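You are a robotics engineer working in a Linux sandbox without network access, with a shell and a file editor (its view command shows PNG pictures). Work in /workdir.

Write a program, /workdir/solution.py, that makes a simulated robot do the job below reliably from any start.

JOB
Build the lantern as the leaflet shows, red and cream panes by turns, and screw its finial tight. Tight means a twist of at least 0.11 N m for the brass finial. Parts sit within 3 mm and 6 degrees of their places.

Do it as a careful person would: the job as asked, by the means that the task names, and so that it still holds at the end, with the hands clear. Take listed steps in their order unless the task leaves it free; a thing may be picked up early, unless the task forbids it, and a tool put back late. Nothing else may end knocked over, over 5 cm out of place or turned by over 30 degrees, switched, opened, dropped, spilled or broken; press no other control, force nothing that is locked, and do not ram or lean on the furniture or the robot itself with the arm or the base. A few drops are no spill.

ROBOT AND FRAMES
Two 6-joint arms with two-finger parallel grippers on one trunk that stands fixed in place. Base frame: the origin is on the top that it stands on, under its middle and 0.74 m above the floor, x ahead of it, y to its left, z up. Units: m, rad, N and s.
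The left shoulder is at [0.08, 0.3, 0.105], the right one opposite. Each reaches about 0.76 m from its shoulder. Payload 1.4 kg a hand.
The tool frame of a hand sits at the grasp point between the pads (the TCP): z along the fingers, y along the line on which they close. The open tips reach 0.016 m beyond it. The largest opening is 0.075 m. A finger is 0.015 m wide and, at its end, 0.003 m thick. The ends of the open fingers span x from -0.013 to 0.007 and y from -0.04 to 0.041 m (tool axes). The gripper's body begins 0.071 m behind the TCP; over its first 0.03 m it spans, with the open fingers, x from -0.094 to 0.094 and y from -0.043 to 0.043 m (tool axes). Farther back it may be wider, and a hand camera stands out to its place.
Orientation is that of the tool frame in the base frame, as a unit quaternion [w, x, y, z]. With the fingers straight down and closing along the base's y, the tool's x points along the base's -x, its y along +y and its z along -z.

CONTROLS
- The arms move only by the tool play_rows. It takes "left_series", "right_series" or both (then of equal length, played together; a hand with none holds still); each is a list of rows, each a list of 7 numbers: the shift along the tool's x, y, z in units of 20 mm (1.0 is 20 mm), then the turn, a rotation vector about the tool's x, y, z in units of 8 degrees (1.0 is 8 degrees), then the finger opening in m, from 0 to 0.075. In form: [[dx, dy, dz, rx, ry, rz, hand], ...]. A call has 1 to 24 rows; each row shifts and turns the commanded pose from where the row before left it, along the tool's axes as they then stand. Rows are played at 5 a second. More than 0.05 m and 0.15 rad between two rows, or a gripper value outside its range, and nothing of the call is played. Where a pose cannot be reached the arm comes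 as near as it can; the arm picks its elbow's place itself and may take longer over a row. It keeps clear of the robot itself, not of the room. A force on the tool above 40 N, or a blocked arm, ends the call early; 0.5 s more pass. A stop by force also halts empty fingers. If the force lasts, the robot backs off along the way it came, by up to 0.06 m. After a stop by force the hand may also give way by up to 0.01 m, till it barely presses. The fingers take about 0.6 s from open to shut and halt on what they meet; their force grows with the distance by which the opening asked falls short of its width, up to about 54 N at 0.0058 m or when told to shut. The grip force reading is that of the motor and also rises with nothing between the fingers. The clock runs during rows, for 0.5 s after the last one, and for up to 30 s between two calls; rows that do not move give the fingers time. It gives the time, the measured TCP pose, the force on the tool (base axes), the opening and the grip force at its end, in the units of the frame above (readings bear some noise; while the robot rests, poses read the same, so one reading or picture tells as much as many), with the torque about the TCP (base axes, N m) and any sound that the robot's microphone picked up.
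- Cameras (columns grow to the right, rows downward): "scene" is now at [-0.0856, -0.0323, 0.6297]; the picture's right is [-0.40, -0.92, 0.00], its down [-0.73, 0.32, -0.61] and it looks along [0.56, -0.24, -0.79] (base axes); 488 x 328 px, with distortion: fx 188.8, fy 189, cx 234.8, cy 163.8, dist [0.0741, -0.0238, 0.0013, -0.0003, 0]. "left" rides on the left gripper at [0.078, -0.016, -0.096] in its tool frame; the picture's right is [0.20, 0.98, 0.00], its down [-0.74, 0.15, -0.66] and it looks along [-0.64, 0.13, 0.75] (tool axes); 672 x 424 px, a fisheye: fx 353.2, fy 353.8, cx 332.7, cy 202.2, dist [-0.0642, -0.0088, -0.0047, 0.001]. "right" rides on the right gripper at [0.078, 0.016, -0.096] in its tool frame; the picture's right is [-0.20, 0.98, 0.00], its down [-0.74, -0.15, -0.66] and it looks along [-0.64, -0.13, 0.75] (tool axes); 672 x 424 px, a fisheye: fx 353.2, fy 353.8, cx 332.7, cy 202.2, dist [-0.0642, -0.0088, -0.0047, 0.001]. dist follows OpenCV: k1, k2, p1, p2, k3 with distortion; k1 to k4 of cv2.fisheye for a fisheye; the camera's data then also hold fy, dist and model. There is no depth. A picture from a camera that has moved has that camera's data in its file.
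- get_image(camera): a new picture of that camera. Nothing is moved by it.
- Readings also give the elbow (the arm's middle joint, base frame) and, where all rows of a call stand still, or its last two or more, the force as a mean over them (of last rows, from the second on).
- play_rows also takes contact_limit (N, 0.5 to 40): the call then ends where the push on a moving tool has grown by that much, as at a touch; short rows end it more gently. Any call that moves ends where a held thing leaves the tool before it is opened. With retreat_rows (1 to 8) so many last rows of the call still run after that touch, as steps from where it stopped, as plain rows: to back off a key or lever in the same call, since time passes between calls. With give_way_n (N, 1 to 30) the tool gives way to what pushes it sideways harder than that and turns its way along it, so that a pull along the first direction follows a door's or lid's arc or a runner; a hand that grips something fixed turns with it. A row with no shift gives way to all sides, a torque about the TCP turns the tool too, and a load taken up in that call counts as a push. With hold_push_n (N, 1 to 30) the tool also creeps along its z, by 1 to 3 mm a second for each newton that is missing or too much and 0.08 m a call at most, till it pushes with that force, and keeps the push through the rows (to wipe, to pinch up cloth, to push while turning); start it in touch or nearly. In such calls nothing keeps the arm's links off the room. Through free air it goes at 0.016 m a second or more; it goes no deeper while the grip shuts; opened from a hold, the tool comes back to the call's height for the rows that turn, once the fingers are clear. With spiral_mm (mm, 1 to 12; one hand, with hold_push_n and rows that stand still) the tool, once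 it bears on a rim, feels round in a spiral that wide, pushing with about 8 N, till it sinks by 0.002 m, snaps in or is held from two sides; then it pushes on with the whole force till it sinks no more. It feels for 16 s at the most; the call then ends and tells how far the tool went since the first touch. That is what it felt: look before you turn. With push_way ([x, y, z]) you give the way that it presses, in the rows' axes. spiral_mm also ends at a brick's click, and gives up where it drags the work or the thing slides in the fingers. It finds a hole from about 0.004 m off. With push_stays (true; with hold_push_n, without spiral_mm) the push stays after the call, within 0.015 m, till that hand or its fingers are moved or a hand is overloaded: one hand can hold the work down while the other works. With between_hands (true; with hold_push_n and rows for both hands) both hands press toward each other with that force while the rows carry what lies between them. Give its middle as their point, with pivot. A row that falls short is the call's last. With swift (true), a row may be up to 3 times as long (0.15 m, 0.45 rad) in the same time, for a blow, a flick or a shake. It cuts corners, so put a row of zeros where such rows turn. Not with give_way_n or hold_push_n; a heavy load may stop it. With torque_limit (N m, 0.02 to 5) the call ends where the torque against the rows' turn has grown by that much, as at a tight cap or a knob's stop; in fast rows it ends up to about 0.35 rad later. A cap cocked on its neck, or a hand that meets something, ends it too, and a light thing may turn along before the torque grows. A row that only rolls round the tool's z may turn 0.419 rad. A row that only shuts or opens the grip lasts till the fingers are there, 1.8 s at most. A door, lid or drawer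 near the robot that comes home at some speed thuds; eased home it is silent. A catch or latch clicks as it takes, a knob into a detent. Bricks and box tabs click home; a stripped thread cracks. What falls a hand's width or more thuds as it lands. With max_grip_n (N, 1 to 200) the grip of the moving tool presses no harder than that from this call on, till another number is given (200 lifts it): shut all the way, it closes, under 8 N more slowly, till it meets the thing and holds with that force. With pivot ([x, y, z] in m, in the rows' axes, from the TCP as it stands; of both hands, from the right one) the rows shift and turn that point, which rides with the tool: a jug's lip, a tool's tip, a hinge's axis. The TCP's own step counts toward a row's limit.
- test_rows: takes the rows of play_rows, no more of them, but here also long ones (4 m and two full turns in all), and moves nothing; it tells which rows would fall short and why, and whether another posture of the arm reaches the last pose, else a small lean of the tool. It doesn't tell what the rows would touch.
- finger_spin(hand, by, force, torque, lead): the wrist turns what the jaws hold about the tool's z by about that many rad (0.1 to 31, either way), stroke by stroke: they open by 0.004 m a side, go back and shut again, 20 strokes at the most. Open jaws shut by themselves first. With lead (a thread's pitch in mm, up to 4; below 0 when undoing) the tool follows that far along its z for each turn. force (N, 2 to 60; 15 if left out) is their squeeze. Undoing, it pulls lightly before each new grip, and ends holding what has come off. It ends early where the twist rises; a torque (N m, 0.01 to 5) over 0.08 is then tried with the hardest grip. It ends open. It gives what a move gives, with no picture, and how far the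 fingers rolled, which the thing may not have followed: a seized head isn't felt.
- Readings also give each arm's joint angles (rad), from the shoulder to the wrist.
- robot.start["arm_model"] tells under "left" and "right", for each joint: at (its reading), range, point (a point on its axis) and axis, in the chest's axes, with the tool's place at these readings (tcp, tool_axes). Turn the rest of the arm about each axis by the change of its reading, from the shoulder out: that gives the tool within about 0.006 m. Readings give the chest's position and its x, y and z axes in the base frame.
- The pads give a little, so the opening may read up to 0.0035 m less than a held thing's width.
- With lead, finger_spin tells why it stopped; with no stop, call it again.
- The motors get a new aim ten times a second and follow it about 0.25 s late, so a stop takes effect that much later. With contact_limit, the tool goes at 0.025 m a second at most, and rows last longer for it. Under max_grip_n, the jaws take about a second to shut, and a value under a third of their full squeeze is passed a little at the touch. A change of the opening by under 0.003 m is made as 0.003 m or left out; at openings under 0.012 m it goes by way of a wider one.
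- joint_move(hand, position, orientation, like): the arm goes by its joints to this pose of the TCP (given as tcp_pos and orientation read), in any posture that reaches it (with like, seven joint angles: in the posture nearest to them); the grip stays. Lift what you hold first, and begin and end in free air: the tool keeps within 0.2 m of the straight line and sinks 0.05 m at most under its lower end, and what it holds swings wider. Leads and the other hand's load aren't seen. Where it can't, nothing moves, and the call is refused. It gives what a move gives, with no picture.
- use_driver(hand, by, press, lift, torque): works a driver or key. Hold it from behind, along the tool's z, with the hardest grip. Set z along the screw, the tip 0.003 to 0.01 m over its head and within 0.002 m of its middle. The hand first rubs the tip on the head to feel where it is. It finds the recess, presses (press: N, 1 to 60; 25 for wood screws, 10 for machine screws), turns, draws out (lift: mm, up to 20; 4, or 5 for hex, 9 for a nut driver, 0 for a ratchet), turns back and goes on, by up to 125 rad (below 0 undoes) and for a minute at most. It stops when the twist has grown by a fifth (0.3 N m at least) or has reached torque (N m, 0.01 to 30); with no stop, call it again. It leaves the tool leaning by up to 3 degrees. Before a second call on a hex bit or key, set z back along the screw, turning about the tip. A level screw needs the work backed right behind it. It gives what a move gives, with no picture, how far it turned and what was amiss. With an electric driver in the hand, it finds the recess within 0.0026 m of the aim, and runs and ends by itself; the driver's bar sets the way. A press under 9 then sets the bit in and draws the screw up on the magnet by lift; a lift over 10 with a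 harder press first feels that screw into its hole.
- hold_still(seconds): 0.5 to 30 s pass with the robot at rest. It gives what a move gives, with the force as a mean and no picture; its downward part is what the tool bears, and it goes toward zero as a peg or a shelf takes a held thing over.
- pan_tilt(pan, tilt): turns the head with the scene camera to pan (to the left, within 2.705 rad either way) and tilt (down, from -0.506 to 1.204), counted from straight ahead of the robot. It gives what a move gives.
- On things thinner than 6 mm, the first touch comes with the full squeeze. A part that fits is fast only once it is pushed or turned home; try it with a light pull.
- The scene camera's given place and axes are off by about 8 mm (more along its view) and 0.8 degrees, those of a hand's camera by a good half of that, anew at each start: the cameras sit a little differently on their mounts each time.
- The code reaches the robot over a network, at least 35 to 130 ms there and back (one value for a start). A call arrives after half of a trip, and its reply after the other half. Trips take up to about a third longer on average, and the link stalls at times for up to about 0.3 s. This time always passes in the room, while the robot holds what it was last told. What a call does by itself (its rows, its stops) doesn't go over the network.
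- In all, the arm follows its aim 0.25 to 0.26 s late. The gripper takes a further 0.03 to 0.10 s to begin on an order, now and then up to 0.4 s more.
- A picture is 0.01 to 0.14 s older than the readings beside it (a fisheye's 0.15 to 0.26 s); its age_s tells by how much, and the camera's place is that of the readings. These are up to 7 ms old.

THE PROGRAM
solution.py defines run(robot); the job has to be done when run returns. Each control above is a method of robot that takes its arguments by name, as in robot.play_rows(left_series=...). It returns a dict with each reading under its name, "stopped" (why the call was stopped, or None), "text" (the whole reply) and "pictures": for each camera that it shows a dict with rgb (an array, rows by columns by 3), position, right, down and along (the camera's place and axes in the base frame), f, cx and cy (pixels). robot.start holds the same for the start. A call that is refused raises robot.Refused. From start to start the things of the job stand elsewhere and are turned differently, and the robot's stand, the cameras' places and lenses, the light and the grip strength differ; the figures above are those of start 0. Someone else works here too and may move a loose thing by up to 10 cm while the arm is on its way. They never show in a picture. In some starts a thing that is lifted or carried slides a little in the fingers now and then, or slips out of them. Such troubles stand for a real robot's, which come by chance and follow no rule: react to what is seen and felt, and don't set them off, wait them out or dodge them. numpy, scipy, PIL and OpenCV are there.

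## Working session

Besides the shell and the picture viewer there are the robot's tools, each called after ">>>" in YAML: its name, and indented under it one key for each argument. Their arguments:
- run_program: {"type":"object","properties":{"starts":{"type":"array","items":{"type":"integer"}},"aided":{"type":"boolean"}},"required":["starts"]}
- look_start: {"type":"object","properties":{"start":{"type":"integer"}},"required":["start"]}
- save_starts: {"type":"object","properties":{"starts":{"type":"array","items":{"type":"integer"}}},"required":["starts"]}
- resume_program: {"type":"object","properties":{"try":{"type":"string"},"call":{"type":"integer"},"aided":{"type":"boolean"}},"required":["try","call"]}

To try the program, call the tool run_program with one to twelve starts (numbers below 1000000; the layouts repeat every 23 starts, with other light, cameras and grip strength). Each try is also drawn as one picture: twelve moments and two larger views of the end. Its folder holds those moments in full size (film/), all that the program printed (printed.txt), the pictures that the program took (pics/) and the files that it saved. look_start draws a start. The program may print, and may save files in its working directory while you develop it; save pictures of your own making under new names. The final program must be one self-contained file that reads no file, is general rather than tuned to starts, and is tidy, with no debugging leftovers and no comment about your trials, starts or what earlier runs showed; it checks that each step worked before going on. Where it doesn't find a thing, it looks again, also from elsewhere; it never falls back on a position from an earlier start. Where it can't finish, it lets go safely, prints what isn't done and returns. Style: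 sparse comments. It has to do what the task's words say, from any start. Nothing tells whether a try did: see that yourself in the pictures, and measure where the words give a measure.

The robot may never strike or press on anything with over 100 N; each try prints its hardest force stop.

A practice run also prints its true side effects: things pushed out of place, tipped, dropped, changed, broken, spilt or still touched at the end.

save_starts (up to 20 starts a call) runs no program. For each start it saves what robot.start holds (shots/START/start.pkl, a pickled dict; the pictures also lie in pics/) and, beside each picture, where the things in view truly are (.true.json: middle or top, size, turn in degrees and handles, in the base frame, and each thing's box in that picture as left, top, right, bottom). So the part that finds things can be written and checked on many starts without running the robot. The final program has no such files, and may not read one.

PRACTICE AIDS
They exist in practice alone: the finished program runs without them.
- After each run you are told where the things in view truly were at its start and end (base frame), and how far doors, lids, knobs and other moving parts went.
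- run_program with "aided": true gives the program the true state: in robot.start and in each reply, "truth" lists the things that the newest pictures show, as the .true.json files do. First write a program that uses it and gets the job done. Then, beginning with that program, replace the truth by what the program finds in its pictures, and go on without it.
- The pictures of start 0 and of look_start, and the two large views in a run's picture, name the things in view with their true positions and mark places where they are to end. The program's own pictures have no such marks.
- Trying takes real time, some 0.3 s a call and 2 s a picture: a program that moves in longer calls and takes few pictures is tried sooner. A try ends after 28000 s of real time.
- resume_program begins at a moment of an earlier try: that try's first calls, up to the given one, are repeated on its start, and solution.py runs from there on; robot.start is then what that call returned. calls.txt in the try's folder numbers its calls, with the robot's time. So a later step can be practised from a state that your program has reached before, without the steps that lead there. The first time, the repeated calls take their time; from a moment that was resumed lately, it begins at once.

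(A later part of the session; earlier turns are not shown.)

```bash
cd /workdir && cat src/a_geom* src/b_vision* src/c_models*
```

```text
"""Builds the table lantern: candle, six posts, red panes, cream panes, roof, finial.

The right hand does the work. Every part is placed by fitting a model of it to
pictures, since the arm's own readings are off by several millimetres and degrees.
"""
import collections
import contextlib
import copy
import functools
import itertools

import cv2
import numpy as np
from scipy.optimize import least_squares
from scipy.spatial.transform import Rotation

MM = 1e-3
DEG = np.pi / 180
X, Y, Z = np.eye(3)


# ---------------------------------------------------------------- rigid motions

def unit(v):
    v = np.asarray(v, float)
    return v / (np.linalg.norm(v, axis=-1, keepdims=True) + 1e-15)


def length(v):
    return float(np.linalg.norm(v))


def skew(v):
    return np.array([[0, -v[2], v[1]], [v[2], 0, -v[0]], [-v[1], v[0], 0.0]])


def rot(v):
    a = length(v)
    if a < 1e-12:
        return np.eye(3)
    k = skew(np.asarray(v) / a)
    return np.eye(3) + np.sin(a) * k + (1 - np.cos(a)) * k @ k


def rotvec(r):
    return Rotation.from_matrix(r[:3, :3]).as_rotvec()


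def pose(p=(0, 0, 0), r=None):
    t = np.eye(4)
    t[:3, 3] = p
    if r is not None:
        t[:3, :3] = r
    return t


def flat(x, y, yaw=0.0, z=0.0):
    return pose((x, y, z), rot(Z * yaw))


def inv(t):
    return pose(-t[:3, :3].T @ t[:3, 3], t[:3, :3].T)


def apply(t, points):
    return np.asarray(points) @ t[:3, :3].T + t[:3, 3]


def shifted(t, d):
    return pose(d) @ t


def nudged(t, d):
    """The pose shifted by d[:3] and turned by d[3:], in its own axes."""
    return t @ pose(d[:3], rot(d[3:]))


def gap(a, b):
    """The nudge that takes pose a to pose b."""
    d = inv(a) @ b
    return np.r_[d[:3, 3], rotvec(d)]


def turned(t, v, about):
    return pose(about) @ pose(r=rot(v)) @ pose(-np.asarray(about)) @ t


def swing(a, b):
    """The smallest turn that takes direction a to direction b."""
    axis = np.cross(a, b)
    return unit(axis) * np.arctan2(length(axis), np.dot(a, b))


def wrap(a, period=2 * np.pi):
    return (a + period / 2) % period - period / 2


def heading(v):
    return float(np.arctan2(v[1], v[0]))


def bearing(a):
    return np.array([np.cos(a), np.sin(a), 0.0])


def lean(t):
    return float(np.arccos(np.clip(t[2, 2], -1, 1)))


def hand_axes(yaw, tilt=0.0):
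    """Fingers down, then tilted towards the heading yaw; the camera is behind."""
    return rot(Z * yaw) @ rot(-Y * tilt) @ np.diag([-1.0, 1.0, -1.0])


# ---------------------------------------------------------------- arm kinematics

JOINT_RANGE = np.array([[-2.583, 3.019], [-1.536, 2.059], [0.035, 3.054],
                        [-1.536, 1.536], [0.035, 3.107], [-2.059, 2.059]])
SIGN = {"right": 1.0, "left": -1.0}
UPPER_ARM, FOREARM, WRIST = 0.264, np.array([-0.06, 0.0, 0.245]), 0.074
HAND = np.array([0.044, 0.0, 0.1663])


def shoulder(side):
    return np.array([0.06, -0.3 * SIGN[side], 0.105])


def chain(side, q):
    """The tool's pose, a point on each joint's axis, and the axes."""
    s = SIGN[side]
    r1 = rot(Z * s * q[0])
    p1 = shoulder(side)
    p2 = p1 + r1[:, 0] * 0.02
    p3 = p2 + r1 @ rot(Y * q[1])[:, 2] * UPPER_ARM
    p4 = p3 + r1 @ rot(Y * (q[1] + q[2])) @ FOREARM
    r4 = r1 @ rot(Y * (q[1] + q[2] + q[3]))
    p5 = p4 + r4[:, 2] * WRIST
    r6 = r4 @ rot(X * s * (q[4] - np.pi / 2)) @ rot(Z * s * q[5])
    axes = np.array([s * Z, r1[:, 1], r1[:, 1], r1[:, 1], s * r4[:, 0], s * r6[:, 2]])
    return pose(p5 + r6 @ HAND, r6), np.array([p1, p2, p3, p4, p5, p5]), axes


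def forward(side, q):
    return chain(side, q)[0]


def inverse(side, t):
    """Joint angles for a tool pose, and how far they stay within their ranges."""
    s = SIGN[side]
    w = t[:3, 3] - t[:3, :3] @ HAND - shoulder(side)
    a = heading(w)
    m = rot(-Z * a) @ t[:3, :3]
    sway = np.arcsin(np.clip(m[1, 2], -1, 1))
    pitch = np.arctan2(m[0, 2], m[2, 2]) % (2 * np.pi)
    roll = heading(((rot(Y * pitch) @ rot(-X * sway)).T @ m)[:, 0])
    u = np.hypot(w[0], w[1]) - 0.02 - WRIST * np.sin(pitch)
    v = w[2] - WRIST * np.cos(pitch)
    fore = length(FOREARM)
    c = (u * u + v * v - UPPER_ARM ** 2 - fore ** 2) / (2 * UPPER_ARM * fore)
    bend = np.arccos(np.clip(c, -1, 1))
    q2 = np.arctan2(u, v) - np.arctan2(fore * np.sin(bend), UPPER_ARM + fore * np.cos(bend))
    q3 = bend + np.arctan2(-FOREARM[0], FOREARM[2])
    q = np.array([s * a, q2, q3, pitch - q2 - q3, np.pi / 2 - s * sway, s * roll])
    room = min((q - JOINT_RANGE[:, 0]).min(), (JOINT_RANGE[:, 1] - q).min(), 2 * (0.96 - c))
    return q, room


def bearing_from(side, p):
    return heading(np.asarray(p)[:2] - shoulder(side)[:2])


def radius_from(side, p):
    return length(np.asarray(p)[:2] - shoulder(side)[:2])


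# ---------------------------------------------------------------- pictures

def ramp(x, low, high):
    return np.clip((x - low) / (high - low), 0, 1)


# By the log of red over green, the log of green over blue, and the brightness.
TINTS = {
    "wood": lambda u, v, b: ramp(u, 0.33, 0.47),
    "brass": lambda u, v, b: ramp(v - u, 0.25, 0.5) * ramp(b, 20, 35),
    "white": lambda u, v, b: ramp(u + v, 0.34, 0.24) * ramp(b, 45, 70),
    "red": lambda u, v, b: ramp(u - v, 0.55, 0.8),
}


class Picture:
    def __init__(self, data):
        self.rgb = np.asarray(data["rgb"], np.float32)
        self.soft = cv2.GaussianBlur(self.rgb, (0, 0), 0.6)
        u, _, v = np.linalg.svd(np.array([data["right"], data["down"], data["along"]], float).T)
        self.read = pose(data["position"], u @ v)
        self.pose = self.read
        self.f = np.array([data["f"], data.get("fy", data["f"])], float)
        self.c = np.array([data["cx"], data["cy"]], float)
        self.k = np.r_[np.asarray(data.get("dist", []), float), np.zeros(5)][:5]
        self.fisheye = data.get("model") == "fisheye"
        self.size = np.array(self.rgb.shape[1::-1])
        self.blind = np.zeros(self.rgb.shape[:2], np.uint8)
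        self.tints = {}

    def tint(self, name):
        """How much each pixel looks like a material, from 0 to 1."""
        if name not in self.tints:
            r, g, b = np.moveaxis(np.log(self.soft + 4), -1, 0)
            self.tints[name] = TINTS[name](r - g, g - b, self.soft.max(2)).astype(np.float32)
        return self.tints[name]

    def pixels(self, c):
        """Pixels of points given in the camera's axes."""
        k = self.k
        if self.fisheye:
            r = np.hypot(c[..., 0], c[..., 1]) + 1e-12
            t = np.minimum(np.arctan2(r, c[..., 2]), 1.35)
            s = t * t
            m = c[..., :2] * (t * (1 + s * (k[0] + s * (k[1] + s * (k[2] + s * k[3])))) / r)[..., None]
        else:
            x, y = (c[..., i] / np.maximum(c[..., 2], 1e-3) for i in (0, 1))
            s = np.minimum(x * x + y * y, 3.0)
            g = 1 + s * (k[0] + s * (k[1] + s * k[4]))
            m = np.stack([x * g + 2 * k[2] * x * y + k[3] * (s + 2 * x * x),
                          y * g + 2 * k[3] * x * y + k[2] * (s + 2 * y * y)], -1)
        return m * self.f + self.c

    def project(self, points):
        return self.pixels(apply(inv(self.pose), points))

    def rays(self, uv):
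        """Unit rays through pixels, in the camera's axes."""
        uv = np.asarray(uv, float)
        m = (uv - self.c) / self.f
        for _ in range(25):
            if self.fisheye:
                t = np.linalg.norm(m, axis=-1, keepdims=True)
                c = np.concatenate([unit(m) * np.sin(t), np.cos(t)], -1)
            else:
                c = unit(np.concatenate([m, np.ones_like(m[..., :1])], -1))
            m = m + 0.8 * (uv - self.pixels(c)) / self.f
        return c

    def project_at(self, poses, points):
        t = inv(self.pose) @ np.asarray(poses)
        return self.pixels(points @ t[:, :3, :3].transpose(0, 2, 1) + t[:, None, :3, 3])

    def on_level(self, uv, z):
        d = self.rays(uv) @ self.pose[:3, :3].T
        return self.pose[:3, 3] + d * ((z - self.pose[2, 3]) / np.minimum(d[..., 2], -1e-3))[..., None]

    def usable(self, uv, border=4):
        inside = ((uv > border) & (uv < self.size - 1 - border)).all(-1)
        if self.fisheye:
            inside &= np.linalg.norm(uv - self.c, axis=-1) < 0.49 * self.size[0]
        i = np.clip(np.rint(uv), 0, self.size - 1).astype(int)
        return inside & (self.blind[i[..., 1], i[..., 0]] == 0)

    def sample(self, uv, image=None):
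        image = self.soft if image is None else image
        m = np.ascontiguousarray(uv, np.float32).reshape(-1, 2)
        count = len(m)
        m = np.vstack([m, np.zeros((-count % 512 + 512, 2), np.float32)]).reshape(-1, 512, 2)
        out = cv2.remap(image, m, None, cv2.INTER_LINEAR, borderMode=cv2.BORDER_REPLICATE)
        return out.reshape((-1,) + image.shape[2:])[:count].reshape(uv.shape[:-1] + image.shape[2:])


# ---------------------------------------------------------------- models and their fit

# Colour steps across an edge, seen from its inner side to its outer side.
BRIGHTER = np.array([0.33, 0.33, 0.33])
GREENER = np.array([0.0, 1.0, 0.0])
BLUER = np.array([-0.5, 0.0, 1.3])
REDDER = np.array([1.5, -1.0, -0.5])
TO_BRASS = np.array([-0.1, 1.2, -0.6])
ANY = np.zeros(3)
OUTER, RING, HOLE, FOOT, HEAD, PIN, SILK, RIB = range(1, 9)


def marks_of(points, along, outward, step, tag):
    """Rows of point, direction, outer side, colour step and tag."""
    n = len(points)
    return np.hstack([np.broadcast_to(a, (n, 3)) for a in (points, along, outward, step)] + [np.full((n, 1), tag)])


def spaced(a, b, count):
    a, b = np.asarray(a, float), np.asarray(b, float)
    return a + (b - a) * (np.arange(count)[:, None] + 0.5) / count


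class Model:
    """Edges to look for, convex solids that hide them, and balls (x, y, z, radius) for its bulk."""

    def __init__(self):
        self.marks = np.zeros((0, 13))
        self.contours = []
        self.solids = []
        self.balls = np.zeros((0, 4))

    def line(self, a, b, outward, step, count, tag=0):
        self.marks = np.vstack([self.marks, marks_of(spaced(a, b, count), unit(np.subtract(b, a)), outward, step, tag)])

    def circle(self, centre, r, step, count, tag=0, outward=None):
        a = np.arange(count) * 2 * np.pi / count
        out = np.c_[np.cos(a), np.sin(a), 0 * a]
        rows = marks_of(np.asarray(centre) + r * out, np.cross(Z, out), out if outward is None else outward, step, tag)
        self.marks = np.vstack([self.marks, rows])

    def round(self, r0, z0, r1, z1, step, count, tag=0):
        """The outline of a cone or cylinder about the z axis."""
        r, z = spaced((r0, z0), (r1, z1), count).T
        slope = (r1 - r0) / (z1 - z0)

        def contour(eye):
            c = (r + slope * (eye[2] - z)) / max(length(eye[:2]), 1e-6)
            ok = np.tile(np.abs(c) < 0.95, 2)
            a = heading(eye) + np.outer([-1, 1], np.arccos(c.clip(-1, 1))).ravel()
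            out = np.c_[np.cos(a), np.sin(a), 0 * a]
            points = out * np.tile(r, 2)[:, None] + np.outer(np.tile(z, 2), Z)
            return marks_of(points, unit(Z + slope * out), out, step, tag)[ok]

        self.contours.append(contour)

    def rim(self, r, z, below, above, step, count, tag=0):
        """A round edge between faces with (r, z) normals, which counts where just one of them is seen."""
        a = np.arange(count) * 2 * np.pi / count
        out = np.c_[np.cos(a), np.sin(a), 0 * a]
        points, faces = out * r + z * Z, [out * n[0] + Z * n[1] for n in (below, above)]
        rows = marks_of(points, np.cross(Z, out), sum(faces), step, tag)
        self.contours.append(lambda eye: rows[np.prod([((eye - points) * n).sum(1) for n in faces], 0) < 0])

    def lathe(self, profile, step, spacing):
        """A solid turned about the z axis, from (r, z) points in mm that go up its side."""
        p = np.array([(0, profile[0][1])] + profile + [(0, profile[-1][1])]) * MM
        normals = unit(np.diff(p, axis=0)[:, ::-1] * [1, -1])
        for (r0, z0), (r1, z1), below, above in zip(p[1:], p[2:], normals, normals[1:]):
            if below[0] * above[1] - below[1] * above[0] > 0:
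                self.rim(r0, z0, below, above, step, 4 + int(r0 / 0.0004), OUTER)
            if z1 > z0:
                self.round(r0, z0, r1, z1, step, 1 + int((z1 - z0) / spacing), OUTER)
                self.prism((0, 0), r0, z0, r1, z1, 16 if max(r0, r1) > 0.005 else 8)

    def rod(self, a, b, r, step, count, tag=0):
        points, along = np.tile(spaced(a, b, count), (2, 1)), unit(np.subtract(b, a))
        sides = np.repeat([-1.0, 1.0], count)[:, None]

        def contour(eye):
            out = unit(np.cross(along, eye - points)) * sides
            return marks_of(points + r * out, along, out, step, tag)

        self.contours.append(contour)

    def crease(self, a, b, face, other, step, count, tag=0):
        """An edge between two faces, which counts where just one of them is seen."""
        rows = marks_of(spaced(a, b, count), unit(np.subtract(b, a)), np.add(face, other), step, tag)
        self.contours.append(lambda eye: rows[:count * int(np.dot(face, eye - a) * np.dot(other, eye - a) < 0)])

    def prism(self, centre, r0, z0, r1, z1, sides=12):
        a = (np.arange(sides) + 0.5) * 2 * np.pi / sides
        c = np.cos(np.pi / sides)

        def walls(r, slope):
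            n = np.c_[np.cos(a), np.sin(a), np.full(sides, -slope)]
            return np.c_[n, n[:, :2] @ np.asarray(centre)[:2] + r * c - slope * z0] / np.hypot(1, slope)

        slope = (r1 - r0) / (z1 - z0) * c
        bounds = [walls(max(r0, r1), 0.0)] * int(abs(slope) > 1)
        self.solids.append(np.vstack([walls(r0, slope), *bounds, [0, 0, 1, z1], [0, 0, -1, -z0]]))

    def box(self, low, high, t=np.eye(4)):
        self.solids.append(box_solid(low, high, t))

    def include(self, other, t):
        def contour(eye):
            m = other.seen_from(apply(inv(t), eye))
            return np.hstack([apply(t, m[:, :3]), m[:, 3:6] @ t[:3, :3].T, m[:, 6:9] @ t[:3, :3].T, m[:, 9:]])

        self.contours.append(contour)
        self.solids += [moved_solid(s, t) for s in other.solids]
        return self

    def seen_from(self, eye):
        return np.vstack([self.marks] + [contour(eye) for contour in self.contours])


def strung(a, b, count, radius=0.0):
    t = np.linspace(0, 1, count)[:, None]
    return np.c_[np.asarray(a) * (1 - t) + np.asarray(b) * t, np.full(count, radius)]


def moved_balls(balls, t):
    return np.c_[apply(t, balls[:, :3]), balls[:, 3]]


def box_solid(low, high, t=np.eye(4)):
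    return moved_solid(np.c_[np.vstack([np.eye(3), -np.eye(3)]), np.r_[high, -np.asarray(low)]], t)


def moved_solid(planes, t):
    n = planes[:, :3] @ t[:3, :3].T
    return np.c_[n, planes[:, 3] + n @ t[:3, 3]]


def hidden(points, eye, solids, grow=-0.0003):
    out = np.zeros(len(points), bool)
    d = eye - points
    for s in solids:
        k = d @ s[:, :3].T
        k[np.abs(k) < 1e-12] = 1e-12
        t = (s[:, 3] + grow - points @ s[:, :3].T) / k
        out |= np.where(k < 0, t, 0).max(1).clip(0) < np.where(k > 0, t, 1).min(1).clip(None, 1)
< truncated lines 413-447 >
...g
        return float(self.hits[mine].mean()) if mine.sum() >= 3 else 0.0


def outline(pic, model, t, others=()):
    """The marks of a model that a picture should show."""
    to_cam = inv(pic.pose) @ t
    eye = inv(to_cam)[:3, 3]
    marks = model.seen_from(eye)
    marks = marks[pic.usable(pic.pixels(apply(to_cam, marks[:, :3])))]
    marks = marks[~hidden(marks[:, :3], eye, model.solids)]
    beside = marks[:, :3] + 0.0004 * unit(marks[:, 6:9])
    behind = beside + 0.004 * unit(beside - eye)
    if OUTER in marks[:, 12]:
        marks = marks[(marks[:, 12] != OUTER) | ~hidden(behind, 2 * beside - eye, model.solids, 0.0)]
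    if len(others) and len(marks):
        marks = marks[~hidden(apply(t, marks[:, :3]), pic.pose[:3, 3], others, 0.0015)]
    return marks


def edge_rows(pic, marks, t, reach):
    to_cam = inv(pic.pose) @ t
    r = to_cam[:3, :3]
    c = apply(to_cam, marks[:, :3])
    uv = pic.pixels(c)
    slope = np.stack([(pic.pixels(c + 1e-5 * r[:, i]) - uv) / 1e-5 for i in range(3)], -1)
    normal = unit(np.einsum("nij,nj->ni", slope, marks[:, 3:6]))[:, ::-1] * [1, -1]
    side = np.einsum("ni,nij,nj->n", normal, slope, marks[:, 6:9])
    normal = normal * np.where(side < 0, -1, 1)[:, None]
    offset, strength = find_edges(pic, uv, normal, marks[:, 9:12], reach)
    g = np.einsum("ni,nij->nj", normal, slope)
    return np.hstack([g, np.cross(marks[:, :3], g)]), offset, strength


def fit(pics, model, guess, spread, reaches=(4, 3, 2, 2, 1.5), others=(), start=None):
    """Fits a model to the edges in pictures; spread is the guess's 6 x 6 covariance or deviations."""
    pics = pics if isinstance(pics, (list, tuple)) else [pics]
    spread = np.asarray(spread, float)
    prior = np.linalg.inv(spread if spread.ndim == 2 else np.diag(spread ** 2 + 1e-14))
    t = guess if start is None else start
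    for n, reach in enumerate(reaches):
        if n % 2 == 0:
            marks = [outline(p, model, t, others) for p in pics]
        rows = [edge_rows(p, m, t, reach) for p, m in zip(pics, marks) if len(m)]
        if not rows:
            return Fit(t, np.zeros((6, 6)), np.zeros(6), 0.0, 0, np.zeros((0, 13)), np.zeros(0, bool))
        jac, offset, strength = (np.concatenate(a) for a in zip(*rows))
        trust = np.clip((strength - 0.35) / 1.2, 0, 1) / 0.6 ** 2
        d = np.zeros(6)
        for scale in np.geomspace(reach, max(0.5, 0.25 * reach), 5):
            w = trust / (1 + ((offset - jac @ d) / scale) ** 2) ** 2
            info = jac.T @ (jac * w[:, None])
            d = np.linalg.solve(info + prior, jac.T @ (w * offset) + prior @ gap(t, guess))
        t = nudged(t, d)
    miss = offset - jac @ d
    hits = (np.abs(miss) < 0.8) & (strength > 0.6)
    return Fit(t, info, jac.T @ (w * miss), float(hits.mean()), len(hits), np.vstack(marks), hits)


def sweep(pic, model, poses, blur=2.0, others=(), around=None, tag=None):
    """How well the model's edges, or those with a tag, meet the picture's at each of many nearby poses."""
    around = poses[len(poses) // 2] if around is None else around
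    marks = outline(pic, model, around, others)
    marks = marks if tag is None else marks[marks[:, 12] == tag]
    if len(marks) < 8:
        return np.zeros(len(poses))
    marks = marks[::max(1, len(marks) // 160)]
    image = cv2.GaussianBlur(pic.rgb, (0, 0), blur * 0.6)
    to_cam = inv(pic.pose)
    base = apply(to_cam @ around, marks[:, :3])
    r = (to_cam @ around)[:3, :3]
    uv = pic.pixels(base)
    normal = unit(pic.pixels(base + 1e-5 * marks[:, 3:6] @ r.T) - uv)[:, ::-1] * [1, -1]
    side = ((pic.pixels(base + 1e-5 * marks[:, 6:9] @ r.T) - uv) * normal).sum(1)
    normal = normal * np.where(side < 0, -blur, blur)[:, None] * 0.75
    uv = pic.project_at(poses, marks[:, :3])
    a, b = pic.sample(uv - normal, image), pic.sample(uv + normal, image)
    signed = np.abs(marks[:, 9:12]).sum(1) > 0
    g = np.where(signed, ((b - a) * marks[:, 9:12]).sum(2), 0.4 * np.linalg.norm(b - a, axis=2))
    return (np.tanh(g / (12 + 0.1 * (a + b).mean(2))) * pic.usable(uv)).mean(1)


def spread_at(frame, deviations, t):
    """The root of the covariance of pose t, where it is uncertain along and about another frame's axes."""
    r, p = (inv(t) @ frame)[:3, :3], (inv(t) @ frame)[:3, 3]
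    return np.block([[r, skew(p) @ r], [0 * r, r]]) * deviations


def narrow_down(score, guess, frame, deviations, count):
    """The best poses round a guess, by deviations along and about a frame's axes, searched coarsely at first."""
    rng, in_frame, best, kept = np.random.default_rng(0), inv(frame) @ guess, guess, np.zeros((1, 6))
    for blur, noise in ((9, 1.2), (7, 0.5), (5, 0.25), (3.5, 0.12), (2.5, 0.06)):
        tries = np.vstack([kept, kept[np.arange(count) % len(kept)] + noise * rng.normal(size=(count, 6))])
        moves = np.tile(np.eye(4), (len(tries), 1, 1))
        moves[:, :3, 3] = (tries * deviations)[:, :3]
        moves[:, :3, :3] = Rotation.from_rotvec((tries * deviations)[:, 3:]).as_matrix()
        poses = frame @ moves @ in_frame
        order = np.argsort(0.002 * (tries ** 2).sum(1) - score(poses, blur, best))[:40]
        kept, best = tries[order], poses[order[0]]
    return poses[order]


def hunt(pic, model, guess, frame, deviations, others=(), count=2500):
    """Fits a model that may be far from its guess."""
    poses = narrow_down(lambda poses, blur, best: sweep(pic, model, poses, blur, others, best),
                        guess, frame, deviations, count)
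    root = spread_at(frame, deviations, poses[0])
    fits = [fit(pic, model, t, root @ root.T / 9, (6, 5, 4, 3, 2, 2, 1.5), others) for t in poses[:30:10]]
    return max(fits, key=lambda f: f.match)


# ---------------------------------------------------------------- the parts

BASE_R, SOCKET_R, SOCKET_TOP, FLOOR, RING_TOP = 0.0919, 0.072, 0.031, 0.019, 0.028
SLOT_R, SLOT_FLOOR = SOCKET_R * np.cos(30 * DEG), 0.018
POST_LENGTH, CANDLE_TOP, FINIAL_R = 0.146, 0.0455, 0.0125
ROOF_Z, HUB_R, HUB_TOP, STUD_TOP = 0.153, 0.0148, 0.058, 0.068
PANE = np.array([0.005, 0.052, 0.132])


def socket_place(k):
    return flat(0, 0, k * 60 * DEG) @ pose((SOCKET_R, 0, FLOOR))


def slot_place(k):
    """x points outwards, through the pane."""
    return flat(0, 0, (k * 60 + 30) * DEG) @ pose((SLOT_R, 0, SLOT_FLOOR))


def corners(r, count):
    return np.array([r * bearing(2 * np.pi * k / count)[:2] for k in range(count)])


def hexagon_balls(r, z, radius):
    c = np.c_[corners(r, 6), np.full(6, z)]
    return np.vstack([strung(c[k - 1], c[k], 2 + int(r / 0.012), radius)[1:] for k in range(6)])


def make_base():
    m = Model()
    m.balls = np.vstack([hexagon_balls(BASE_R - 0.003, 0.004, 0.004), hexagon_balls(0.079, 0.022, 0.007)])
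    m.circle((0, 0, RING_TOP), 0.0192, TO_BRASS, 36, RING)
    m.circle((0, 0, RING_TOP), 0.0231, -TO_BRASS, 36, RING)
    m.prism((0, 0), BASE_R, 0, BASE_R, 0.007, 6)
    m.prism((0, 0), 0.086, 0, 0.086, FLOOR, 6)
    for k in range(6):
        c = socket_place(k)[:3, 3] * [1, 1, 0]
        m.circle(c + SOCKET_TOP * Z, 0.0040, BRIGHTER, 12, HOLE)
        m.circle(c + SOCKET_TOP * Z, 0.009, ANY, 14)
        m.prism(c, 0.009, 0, 0.009, SOCKET_TOP)
        t = slot_place(k)
        top = SOCKET_TOP - SLOT_FLOOR - 0.0002
        for s in (-1, 1):
            ends = np.array([[0, -0.025, top], [0, 0.025, top]])
            m.line(*apply(t, ends + X * s * 0.003), t[:3, 0] * s, BRIGHTER, 7)
            m.line(*apply(t, ends + X * s * 0.00625), t[:3, 0] * s, ANY, 6)
            m.box((s * 0.0046 - 0.0016, -0.027, 0), (s * 0.0046 + 0.0016, 0.027, top), t)
        a, b = bearing(k * 60 * DEG), bearing((k + 1) * 60 * DEG)
        for r, z, step in ((BASE_R, 0.0008, GREENER), (BASE_R, 0.007, ANY), (0.0865, FLOOR, ANY)):
            m.line(a * r + z * Z, b * r + z * Z, t[:3, 0] - (z < 0.001) * Z, step, 8)
    return m


# A finger in the tool's axes: z, then the x of its slanted edge and its thickness.
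FINGER = np.array([[0.016, -0.005, 0.0027], [0.007, -0.0115, 0.0047], [-0.0105, -0.028, 0.008],
                   [-0.023, -0.040, 0.013], [-0.036, -0.062, 0.019], [-0.056, -0.094, 0.027],
                   [-0.066, -0.094, 0.027]])
FINGER_BACK = 0.007


def finger_corners(opening, s):
    return np.array([[[x, s * (opening / 2 + y), z] for x in (FINGER_BACK, edge) for y in (0, thick)]
                     for z, edge, thick in FINGER])


def blind_out_hand(pic, tool, opening, margin, fingers=(-1, 1)):
    """Marks the pixels that the hand itself covers."""
    parts = [np.array([[x, y, -0.06] for x in np.linspace(-0.094, 0.012, 6) for y in np.linspace(-0.07, 0.07, 9)]
                      + [[0.012, y, -0.1] for y in np.linspace(-0.07, 0.07, 9)])]
    for s in fingers:
        c = finger_corners(opening, s)
        parts += [np.vstack(pair) for pair in zip(c, c[1:])]
    pic.blind = np.zeros_like(pic.blind)
    for points in parts:
        cv2.fillConvexPoly(pic.blind, cv2.convexHull(np.rint(pic.project(apply(tool, points))).astype(np.int32)), 1)
    pic.blind = cv2.dilate(pic.blind, cv2.getStructuringElement(cv2.MORPH_ELLIPSE, (2 * margin + 1,) * 2))


def between_fingers(pic):
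    """The picture as it shows a held part, which stands in front of the far finger."""
    view = copy.copy(pic)
    blind_out_hand(view, pic.tool, pic.width, 3, (1,))
    return view


def blind_out(pic, balls, margin=3):
    uv = pic.project(balls[:, :3])
    reach = pic.f[0] * balls[:, 3] / np.linalg.norm(balls[:, :3] - pic.pose[:3, 3], axis=1) + margin
    points = (uv[:, None] + reach[:, None, None] * corners(1.0, 8)).reshape(-1, 2)
    cv2.fillConvexPoly(pic.blind, cv2.convexHull(np.rint(points).astype(np.int32)), 1)


def make_fingers(opening):
    m = Model()
    for s in (-1, 1):
        c = finger_corners(opening, s)
        for i, count in ((0, 5), (1, 8), (2, 5), (3, 5)):
            m.line(c[i, 1], c[i + 1, 1], s * Y, ANY, count)
        m.line(c[0, 0], c[0, 1], Z, ANY, 3)
        for i, count in ((0, 4), (1, 8)):
            m.line(c[i, 2], c[i + 1, 2], -s * Y, ANY, count)
    return m


def make_post():
    m = Model()
    half = [(1.75, 0), (3.85, 4), (3.85, 12), (6.3, 12)]
    m.lathe(half + [(r, 146 - z) for r, z in half[::-1]], BLUER + 0.3 * GREENER, 0.005)
    for end, s, tag in ((0.0, 1, FOOT), (POST_LENGTH, -1, HEAD)):
        m.circle((0, 0, end + s * 0.0174), 0.00645, -TO_BRASS, 20, tag, -s * Z)
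        m.circle((0, 0, end + s * 0.02075), 0.00645, -TO_BRASS, 20, tag, s * Z)
    m.balls = np.vstack([strung(0.018 * Z, 0.128 * Z, 14, 0.0065), strung(0.004 * Z, 0.142 * Z, 24, 0.004)])
    return m


def make_pane(to_silk=None, proud=0.0):
    m = Model()
    x, y, z, frame = PANE[0] / 2, PANE[1] / 2, PANE[2], 0.004
    m.box((-x, -y, 0), (x, y, z))
    for s, w in itertools.product((-1, 1), repeat=2):
        end = z * (w > 0)
        m.crease((s * x, w * y, 0), (s * x, w * y, z), s * X, w * Y, GREENER, 16)
        m.crease((s * x, -y, end), (s * x, y, end), s * X, w * Z, GREENER, 10)
        m.crease((-x, s * y, end), (x, s * y, end), s * Y, w * Z, GREENER, 4)
        if to_silk is not None:
            face, inner, end = s * (x + proud), y - frame, end - w * frame
            m.line((face, w * inner, frame), (face, w * inner, z - frame), -w * Y, to_silk, 16, SILK)
            m.line((face, -inner, end), (face, inner, end), -w * Z, to_silk, 10, SILK)
    m.balls = np.vstack([strung((0, w, x), (0, w, z - x), 13, x) for w in np.linspace(x - y, y - x, 6)])
    return m


def make_candle():
    m = Model()
    m.lathe([(19, 0), (19, CANDLE_TOP / MM)], ANY, 0.005)
    m.circle((0, 0, CANDLE_TOP), 0.019, -Z, 36, RING)
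    m.round(0.0043, 0.0523, 0.001, 0.066, BLUER, 4, PIN)
    m.rim(0.0043, 0.0523, (1, -0.4), (1, 0.25), BLUER, 12, PIN)
    m.prism((0, 0), 0.0035, CANDLE_TOP, 0.002, 0.066, 6)
    m.balls = np.vstack([strung((*p, 0.002), (*p, CANDLE_TOP - 0.002), 4, 0.002) for p in corners(0.017, 12)]
                        + [[0, 0, 0.06, 0.006]])
    return m


def make_roof():
    m = Model()
    under, eave = 0.013, 0.017
    ribs = [(0.024, 0.037), (0.0483, 0.0259), (0.085, 0.0187)]
    m.prism((0, 0), BASE_R, under, BASE_R, eave, 6)
    m.prism((0, 0), BASE_R - 0.001, eave, 0.0483, 0.025, 6)
    m.prism((0, 0), 0.0483, 0.025, 0.024, 0.036, 6)
    m.prism((0, 0), HUB_R, under, HUB_R, HUB_TOP, 16)
    m.prism((0, 0), 0.0017, HUB_TOP, 0.0017, STUD_TOP, 6)
    m.circle((0, 0, HUB_TOP), HUB_R, ANY, 28, RING)
    m.circle((0, 0, 0.0361), HUB_R, BRIGHTER, 20)
    m.round(HUB_R, 0.0361, HUB_R, HUB_TOP, BRIGHTER, 5)
    m.round(0.0021, HUB_TOP, 0.0021, STUD_TOP, -TO_BRASS, 4, PIN)
    for k in range(6):
        a, b, out = bearing(k * 60 * DEG), bearing((k + 1) * 60 * DEG), bearing((k * 60 + 30) * DEG)
        for (r0, z0), (r1, z1) in zip(ribs, ribs[1:]):
            m.rod(a * r0 + z0 * Z, a * r1 + z1 * Z, 0.00086, -TO_BRASS, 6, RIB)
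        m.crease(a * BASE_R + eave * Z, b * BASE_R + eave * Z, out, Z + 0.2 * out, GREENER, 12)
        m.crease(a * BASE_R + under * Z, b * BASE_R + under * Z, out, -Z, GREENER, 12)
        m.prism(a * SOCKET_R, 0.009, 0, 0.009, under, 6)
        m.box((-0.005, -0.03, 0), (0.005, 0.03, under), shifted(slot_place(k), -Z * SLOT_FLOOR))
    m.balls = np.vstack([hexagon_balls(BASE_R - 0.002, 0.015, 0.003), hexagon_balls(SOCKET_R + 0.002, 0.007, 0.007),
                         hexagon_balls(0.05, 0.02, 0.007), hexagon_balls(0.025, 0.025, 0.012)])
    return m


def make_finial():
    m = Model()
    m.lathe([(12.7, 0), (12.7, 12), (9, 12), (11.6, 17.5), (11.9, 20.5), (6, 27.5), (7.2, 31.2), (0.5, 41.5)], BLUER, 0.003)
    m.circle((0, 0, 0), 0.0031, BRIGHTER, 10, HOLE)
    m.balls = np.array([(*p, 0.002, 0.002) for p in corners(0.0107, 10)] + [(0, 0, 0.02, 0.012), (0, 0, 0.035, 0.006)])
    return m


def make_rack(half, stock):
    m = Model()
    for model, t in stock:
        m.include(model, t)
    m.box(np.multiply(half, [-1, -1, 0]), half)
    return m


def make_pane_rack(stock):
    m = make_rack((0.128, 0.036, 0.015), stock)
    for t in PANE_PLACES:
        if all(length(gap(t, taken)[:3]) > 0.01 for _, taken in stock):
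            mouth = t[:3, 3] + 0.012 * Z
            for s in (-1, 1):
                side, end = mouth + s * 0.0027 * X, mouth + s * 0.0274 * Y
                m.line(side - 0.027 * Y, side + 0.027 * Y, s * X, BRIGHTER, 8)
                m.line(end - 0.0018 * X, end + 0.0018 * X, s * Y, BRIGHTER, 4)
    return m


BASE, POST, CANDLE, ROOF, FINIAL = make_base(), make_post(), make_candle(), make_roof(), make_finial()
RED, CREAM, ANY_PANE = make_pane(REDDER, 0.0004), make_pane(GREENER), make_pane()
POST_PLACES = [pose((x, y, 0.002)) for x in (-0.023, 0.023) for y in (-0.046, 0, 0.046)]
PANE_PLACES = [pose(((k - 2.5) * 0.045, 0, 0.003)) for k in range(6)]
POST_RACK = make_rack((0.039, 0.065, 0.014), [(POST, t) for t in POST_PLACES])
PANE_RACK = make_pane_rack([(ANY_PANE, t) for t in PANE_PLACES])
```

```bash
cd /workdir && sed -n 225,275p src/b_vision.py; cat src/d_arm.py
```

```text
def moved_solid(planes, t):
    n = planes[:, :3] @ t[:3, :3].T
    return np.c_[n, planes[:, 3] + n @ t[:3, 3]]


def hidden(points, eye, solids, grow=-0.0003):
    out = np.zeros(len(points), bool)
    d = eye - points
    for s in solids:
        k = d @ s[:, :3].T
        k[np.abs(k) < 1e-12] = 1e-12
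        t = (s[:, 3] + grow - points @ s[:, :3].T) / k
        out |= np.where(k < 0, t, 0).max(1).clip(0) < np.where(k > 0, t, 1).min(1).clip(None, 1)
    return out


def find_edges(pic, uv, normal, step, reach):
    """For each mark the offset along its normal of the best colour step, and its strength."""
    s = np.arange(-reach - 1.5, reach + 1.51, 0.5)
    along = normal[:, ::-1] * [1, -1]
    grid = (uv[:, None, None] + normal[:, None, None] * s[None, :, None, None]
            + along[:, None, None] * np.array([-1.2, 0, 1.2])[None, None, :, None])
    v = pic.sample(grid).mean(2)
    rise = v[:, 4:] - v[:, :-4]
    signed = np.abs(step).sum(1) > 0
    g = np.where(signed[:, None], (rise * step[:, None]).sum(2), np.linalg.norm(rise, axis=2) * 0.6)
    s = s[2:-2]
    peak = np.zeros_like(g, bool)
    peak[:, 1:-1] = (g[:, 1:-1] >= g[:, :-2]) & (g[:, 1:-1] > g[:, 2:])
    strength = g / (6 + 0.1 * v[:, 2:-2].mean(2))
    merit = np.where(peak, np.tanh(np.maximum(strength, 0) / 2.5) * np.exp(-0.5 * (s / (0.9 * reach)) ** 2), 0)
    k = merit.argmax(1).clip(1, len(s) - 2)
    i = np.arange(len(uv))
    a, b, c = g[i, k - 1], g[i, k], g[i, k + 1]
    fine = np.clip(0.5 * (a - c) / np.minimum(a - 2 * b + c, -1e-6), -0.5, 0.5)
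    return s[k] + 0.5 * fine, np.where(merit[i, k] > 0, strength[i, k], 0)


class Fit:
    """A model's pose in the base frame, with what the edges tell about it (own axes)."""

    def __init__(self, t, info, pull, match, seen, marks, hits):
        self.pose, self.info, self.pull = t, info, pull
        self.match, self.seen = match, seen
        self.marks, self.hits = marks, hits

    def share(self, tag):
        mine = self.marks[:, 12] == tag
        return float(self.hits[mine].mean()) if mine.sum() >= 3 else 0.0


# ---------------------------------------------------------------- the arm

class Trouble(Exception):
    """A step did not come off."""


CAMERA = {"right": pose((0.0783, 0.0162, -0.0965), rot([-0.5155, -0.632, 1.6894])),
          "left": pose((0.0783, -0.0162, -0.0965), rot([-0.5994, -0.4882, 1.3036]))}

# What differs from the readings, with its usual value and its spread.
OFFSETS, MOUNT, STAND, BACKLASH, SAG = slice(0, 6), slice(6, 12), slice(12, 15), slice(15, 21), slice(21, 25)
USUAL = np.r_[np.zeros(15), np.array([0.12, 0.05, 0.02, 0.05, 0.07, 0.12, 1.3, -1.4, 4.7, 3.8]) * DEG]
SPREAD = np.r_[0.05 * DEG, [2.5 * DEG] * 5, [5 * MM] * 3, [0.7 * DEG] * 3, 2 * MM, [1.2 * DEG] * 2,
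               [0.06 * DEG] * 6, [0.8 * DEG] * 4]
STIFFNESS = np.array([80.0, 80.0, 80.0, 10.0, 10.0, 10.0])
SHAKE = np.r_[[0.6 * MM] * 3, [0.14 * DEG] * 3]
OPEN = 0.075


def jacobian(side, q, point=None):
    t, points, axes = chain(side, q)
    return np.vstack([np.cross(axes, (t[:3, 3] if point is None else point) - points).T, axes.T])


def leeway(q):
    """How far motor angles stay within their ranges; a stretched elbow leaves the wrist less pitch."""
    bend = max(q[2] - 14 * DEG, 0.1)
    return min((q - JOINT_RANGE[:, 0]).min(), (JOINT_RANGE[:, 1] - q).min(), JOINT_RANGE[3, 1] - 0.028 / bend - q[3])


class Arm:
    """One arm, with the difference between its motors' readings and its true pose."""

    def __init__(self, robot, side):
        self.robot, self.side = robot, side
        self.errors, self.origin, self.doubt = USUAL.copy(), np.eye(4), 0.04
        self.slack = np.zeros(6)
        self.q = None
        self.read(robot.start)
        self.aim = None
        self.opening, self.load = OPEN, 0.0

    def read(self, reply):
        get = lambda name: np.array(reply[f"{self.side}_{name}"], float)
        self.pass_through(get("joint angles")[[0, 1, 3, 4, 5, 6]])
        self.reply = reply
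        self.force, self.torque = get("contact_force"), get("torque")
        self.width = float(get("gripper_width"))

    def pass_through(self, q):
        if self.q is not None:
            self.slack = np.clip(self.slack - (q - self.q) / (0.15 * DEG), -1, 1)
        self.q = q

    def links(self, q, slack=0.0, errors=None, levers=None):
        errors = self.errors if errors is None else errors
        levers = jacobian(self.side, q)[2] if levers is None else levers
        return q + errors[OFFSETS] + errors[BACKLASH] * slack - np.r_[0, errors[SAG], 0] * levers

    def stand(self, errors=None):
        z, roll, pitch = (self.errors if errors is None else errors)[STAND]
        return self.origin @ pose(Z * z, rot([roll, pitch, 0.0]))

    def tool_at(self, q, slack=0.0, errors=None, levers=None):
        return self.stand(errors) @ forward(self.side, self.links(q, slack, errors, levers))

    def mount(self, errors=None):
        return nudged(CAMERA[self.side], (self.errors if errors is None else errors)[MOUNT])

    @property
    def tool(self):
        return self.tool_at(self.q, self.slack)

    def motors(self, tool):
        """Motor angles for a true tool pose, and how far they stay within their ranges."""
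        links, room = inverse(self.side, inv(self.stand()) @ tool)
        q = 2 * links - self.links(links)
        return q, min(room + 0.1, leeway(q))

    def bulk(self):
        """Boxes around the arm's links and its hand."""
        t, p, _ = chain(self.side, self.links(self.q))
        t, p, spread = self.stand() @ t, apply(self.stand(), p), self.width / 2 + 0.027
        boxes = [((-0.094, -0.045, -0.2), (0.102, 0.045, -0.06), t), ((-0.094, -spread, -0.06), (0.007, spread, -0.03), t),
                 ((-0.05, 0.011 - spread, -0.03), (0.007, spread - 0.011, 0.016), t)]
        boxes += [((-0.048, -0.048, -0.04), (0.048, 0.048, length(b - a) + 0.04), pose(a, rot(swing(Z, b - a))))
                  for a, b in zip(p[1:], p[2:5])]
        return [box_solid(np.subtract(low, self.doubt), np.add(high, self.doubt), t) for low, high, t in boxes]

    def picture(self, margin=4):
        pic = Picture(self.robot.get_image(camera=self.side)["pictures"][self.side])
        pic.q, pic.slack, pic.width = self.q, self.slack, self.width
        self.place(pic, margin)
        return pic

    def place(self, pic, margin=4):
        pic.tool = self.tool_at(pic.q, pic.slack)
        pic.pose = pic.tool @ self.mount()
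        blind_out_hand(pic, pic.tool, pic.width, margin)

    def friction(self, q):
        """How far each command lies from its joint at ease, and how far beyond that it must go to move it."""
        levers = jacobian(self.side, q)[2]
        return (levers * (np.array([0, 0.5, 0.9, 0, 3.7, 0]) * DEG + self.load / STIFFNESS),
                np.maximum([0.36, 0.35, 0.95, 0.8, 0.66, 0.8], np.abs(levers) * [0, 3.7, 0, 7.5, 0, 0]) * DEG)

    def sync(self):
        """Makes the commanded pose known again."""
        q = np.clip(self.q + self.friction(self.q)[0], JOINT_RANGE[:, 0] + 0.01, JOINT_RANGE[:, 1] - 0.01)
        t = forward(self.side, q)
        x, y, z, w = Rotation.from_matrix(t[:3, :3]).as_quat()
        self.read(self.robot.joint_move(hand=self.side, position=t[:3, 3].tolist(), orientation=[w, x, y, z],
                                        like=np.insert(q, 2, 0.0).tolist()))
        self.aim = q

    def play(self, aims, pace=1.0, rest=3, **options):
        """Leads the command through motor angles, in rows as long as the pace allows."""
        if self.aim is None:
            self.sync()
        rows, q, last = [], self.aim, forward(self.side, self.aim)
        for aim in aims:
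            aim = np.clip(aim, JOINT_RANGE[:, 0] + 0.002, JOINT_RANGE[:, 1] - 0.002)
            marks = [forward(self.side, q + (aim - q) * k / 4) for k in range(5)]
            steps = np.array([gap(a, b) for a, b in zip(marks, marks[1:])]) * 4
            count = int(np.ceil(max(np.linalg.norm(steps[:, :3], axis=1).max() / 0.04,
                                    np.linalg.norm(steps[:, 3:], axis=1).max() / 0.135, 1e-6) / pace))
            for k in range(count):
                t = forward(self.side, q + (aim - q) * (k + 1) / count)
                d = gap(last, t)
                rows.append([*(d[:3] / 0.02), *(d[3:] / (8 * DEG)), self.opening])
                last = t
            q = aim
        rows += [[0.0] * 6 + [self.opening]] * rest
        self.aim = q
        for k in range(0, len(rows), 24):
            series = {f"{self.side}_series": [[float(v) for v in row] for row in rows[k:k + 24]]}
            self.read(self.robot.play_rows(**series, **options))
            if self.reply["stopped"] or "out of reach" in self.reply["text"]:
                self.aim = None
                return False
        return True

    def lead(self, path):
        """Commands that make the sticky joints follow motor angles."""
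        aims, last, side = [], self.q, np.zeros(6)
        for q in path:
            moves = np.abs(q - last) > 0.08 * DEG
            side = np.where(moves, np.sign(q - last), side)
            last = np.where(moves, q, last)
            ease, band = self.friction(q)
            aims.append(q + ease + side * band)
        return aims

    def follow(self, path, pace=1.0, **options):
        if self.aim is None:
            self.sync()
        aims = self.lead(path)
        for q in path[:-1]:
            self.pass_through(q)
        return self.play(aims, pace, **options)

    def slide(self, tool, step=0.01, **options):
        """Goes to a tool pose in a straight line."""
        return self.follow([self.motors(t)[0] for t in between(self.tool, tool, step)], **options)

    def inch(self, step):
        """Urges some joints on by a little, and leaves the others at ease."""
        if self.aim is None:
            self.sync()
        ease, band = self.friction(self.q)
        way = np.sign(step)
        lag = np.maximum((self.aim - self.q - ease) * way, 0.72 * band)
        return self.play([self.q + ease + way * (lag + 0.05 * DEG) + 0.7 * step], rest=0)

    def settle(self, tool, near=0.25 * DEG, tries=8):
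        """Brings each joint near its angle for a tool pose."""
        goal = inverse(self.side, inv(self.stand()) @ tool)[0]
        for _ in range(tries):
            miss = goal - self.links(self.q, self.slack)
            miss[np.abs(miss) < near * np.array([0.6, 1.4, 1.6, 1, 1, 1])] = 0
            if not miss.any() or not self.inch(miss):
                return

    def arc(self, place):
        """The way that the shoulder alone moves a place, for each metre of height."""
        way = jacobian(self.side, self.q, place)[:3, 1]
        return way / min(way[2], -0.08) * [1, 1, 0] + Z

    def steer(self, tip, goal, near, tries=14):
        """Brings a point of the tool near a goal: across the fingers, along them, and in height."""
        across = unit(self.tool[:3, 1] * [1, 1, 0])
        axes = np.array([across, np.cross(Z, across)])
        axes = np.vstack([axes - np.outer(axes @ self.arc(goal), Z), Z]) / np.asarray(near)[:, None]
        joints, last = [0, 1, 3], 0.0
        for _ in range(tries):
            place = apply(self.tool, tip)
            miss = axes @ (goal - place)
            if max(length(miss[:2]), abs(miss[2])) < 1:
                return True
            levers = axes @ jacobian(self.side, self.q, place)[:3]
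            if last * np.linalg.solve(levers[:, joints], miss)[2] < 0:
                joints[2] = 5 - joints[2]
            wanted = np.linalg.solve(levers[:, joints], miss)
            step = np.zeros(6)
            step[joints] = wanted * (np.linalg.norm(levers[:, joints] * wanted, axis=0) > 0.55)
            last = step[joints[2]] or last
            if not self.inch(step):
                break
        return False

    def lower(self, tip, height):
        """Lets a point of the tool down lightly by the shoulder alone; false where something bears it first."""
        stalls = 0
        while apply(self.tool, tip)[2] > height:
            before = apply(self.tool, tip)[2]
            ease, band = self.friction(self.q)
            ease[1] += 1.45 * band[1] + (0.15 + 0.2 * stalls) * DEG
            moved = self.play([self.q + ease], rest=0) and before - apply(self.tool, tip)[2] > 0.0004
            stalls = 0 if moved else stalls + 1
            if stalls == 4 or stalls >= 2 and self.force[2] > 2.2:
                return False
        return True

    def relax(self):
        self.play([self.q + self.friction(self.q)[0]], rest=0)

    def grip(self, opening, **options):
        self.opening = opening
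        self.play([], **options)
        return self.width


def between(a, b, step):
    d = gap(a, b)
    count = int(np.ceil(max(length(d[:3]), 0.15 * length(d[3:]), 1e-6) / step))
    return [nudged(a, d * (k + 1) / count) for k in range(count)]


def calibrate(arm, sightings, fingers):
    """Fits the arm's errors to lists of (picture, fit), one for each thing that lies flat on the table."""
    sights = [(k, p, jacobian(arm.side, p.q)[2], inv(p.pose) @ same_turn(f.pose, seen[0][1].pose),
               np.linalg.inv(np.linalg.cholesky(np.linalg.inv(f.info / 4 + np.eye(6)) + np.diag(SHAKE ** 2))))
              for k, seen in enumerate(sightings) for p, f in seen]
    count = len(USUAL)

    def misses(x):
        errors, places = x[:count], [flat(*v) for v in x[count:].reshape(-1, 3)]
        mount = arm.mount(errors)
        rows = [weight @ gap(inv(arm.tool_at(p.q, p.slack, errors, levers) @ mount) @ places[k], seen)
                for k, p, levers, seen, weight in sights]
        rows = [r / (1 + r @ r / 16) ** 0.25 for r in rows]
        rows += [gap(mount, seen) / np.r_[[1.0 * MM] * 3, [0.6 * DEG] * 3] for seen in fingers]
        return np.concatenate(rows + [(errors - USUAL) / SPREAD])

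    places = [np.r_[seen[0][1].pose[:2, 3], heading(seen[0][1].pose[:3, 0])] for seen in sightings]
    x = least_squares(misses, np.concatenate([arm.errors] + places), ftol=1e-3,
                      x_scale=np.r_[SPREAD, np.full(3 * len(places), 0.02)]).x
    arm.errors, arm.doubt = x[:count], 0.0
    return [flat(*v) for v in x[count:].reshape(-1, 3)]
```

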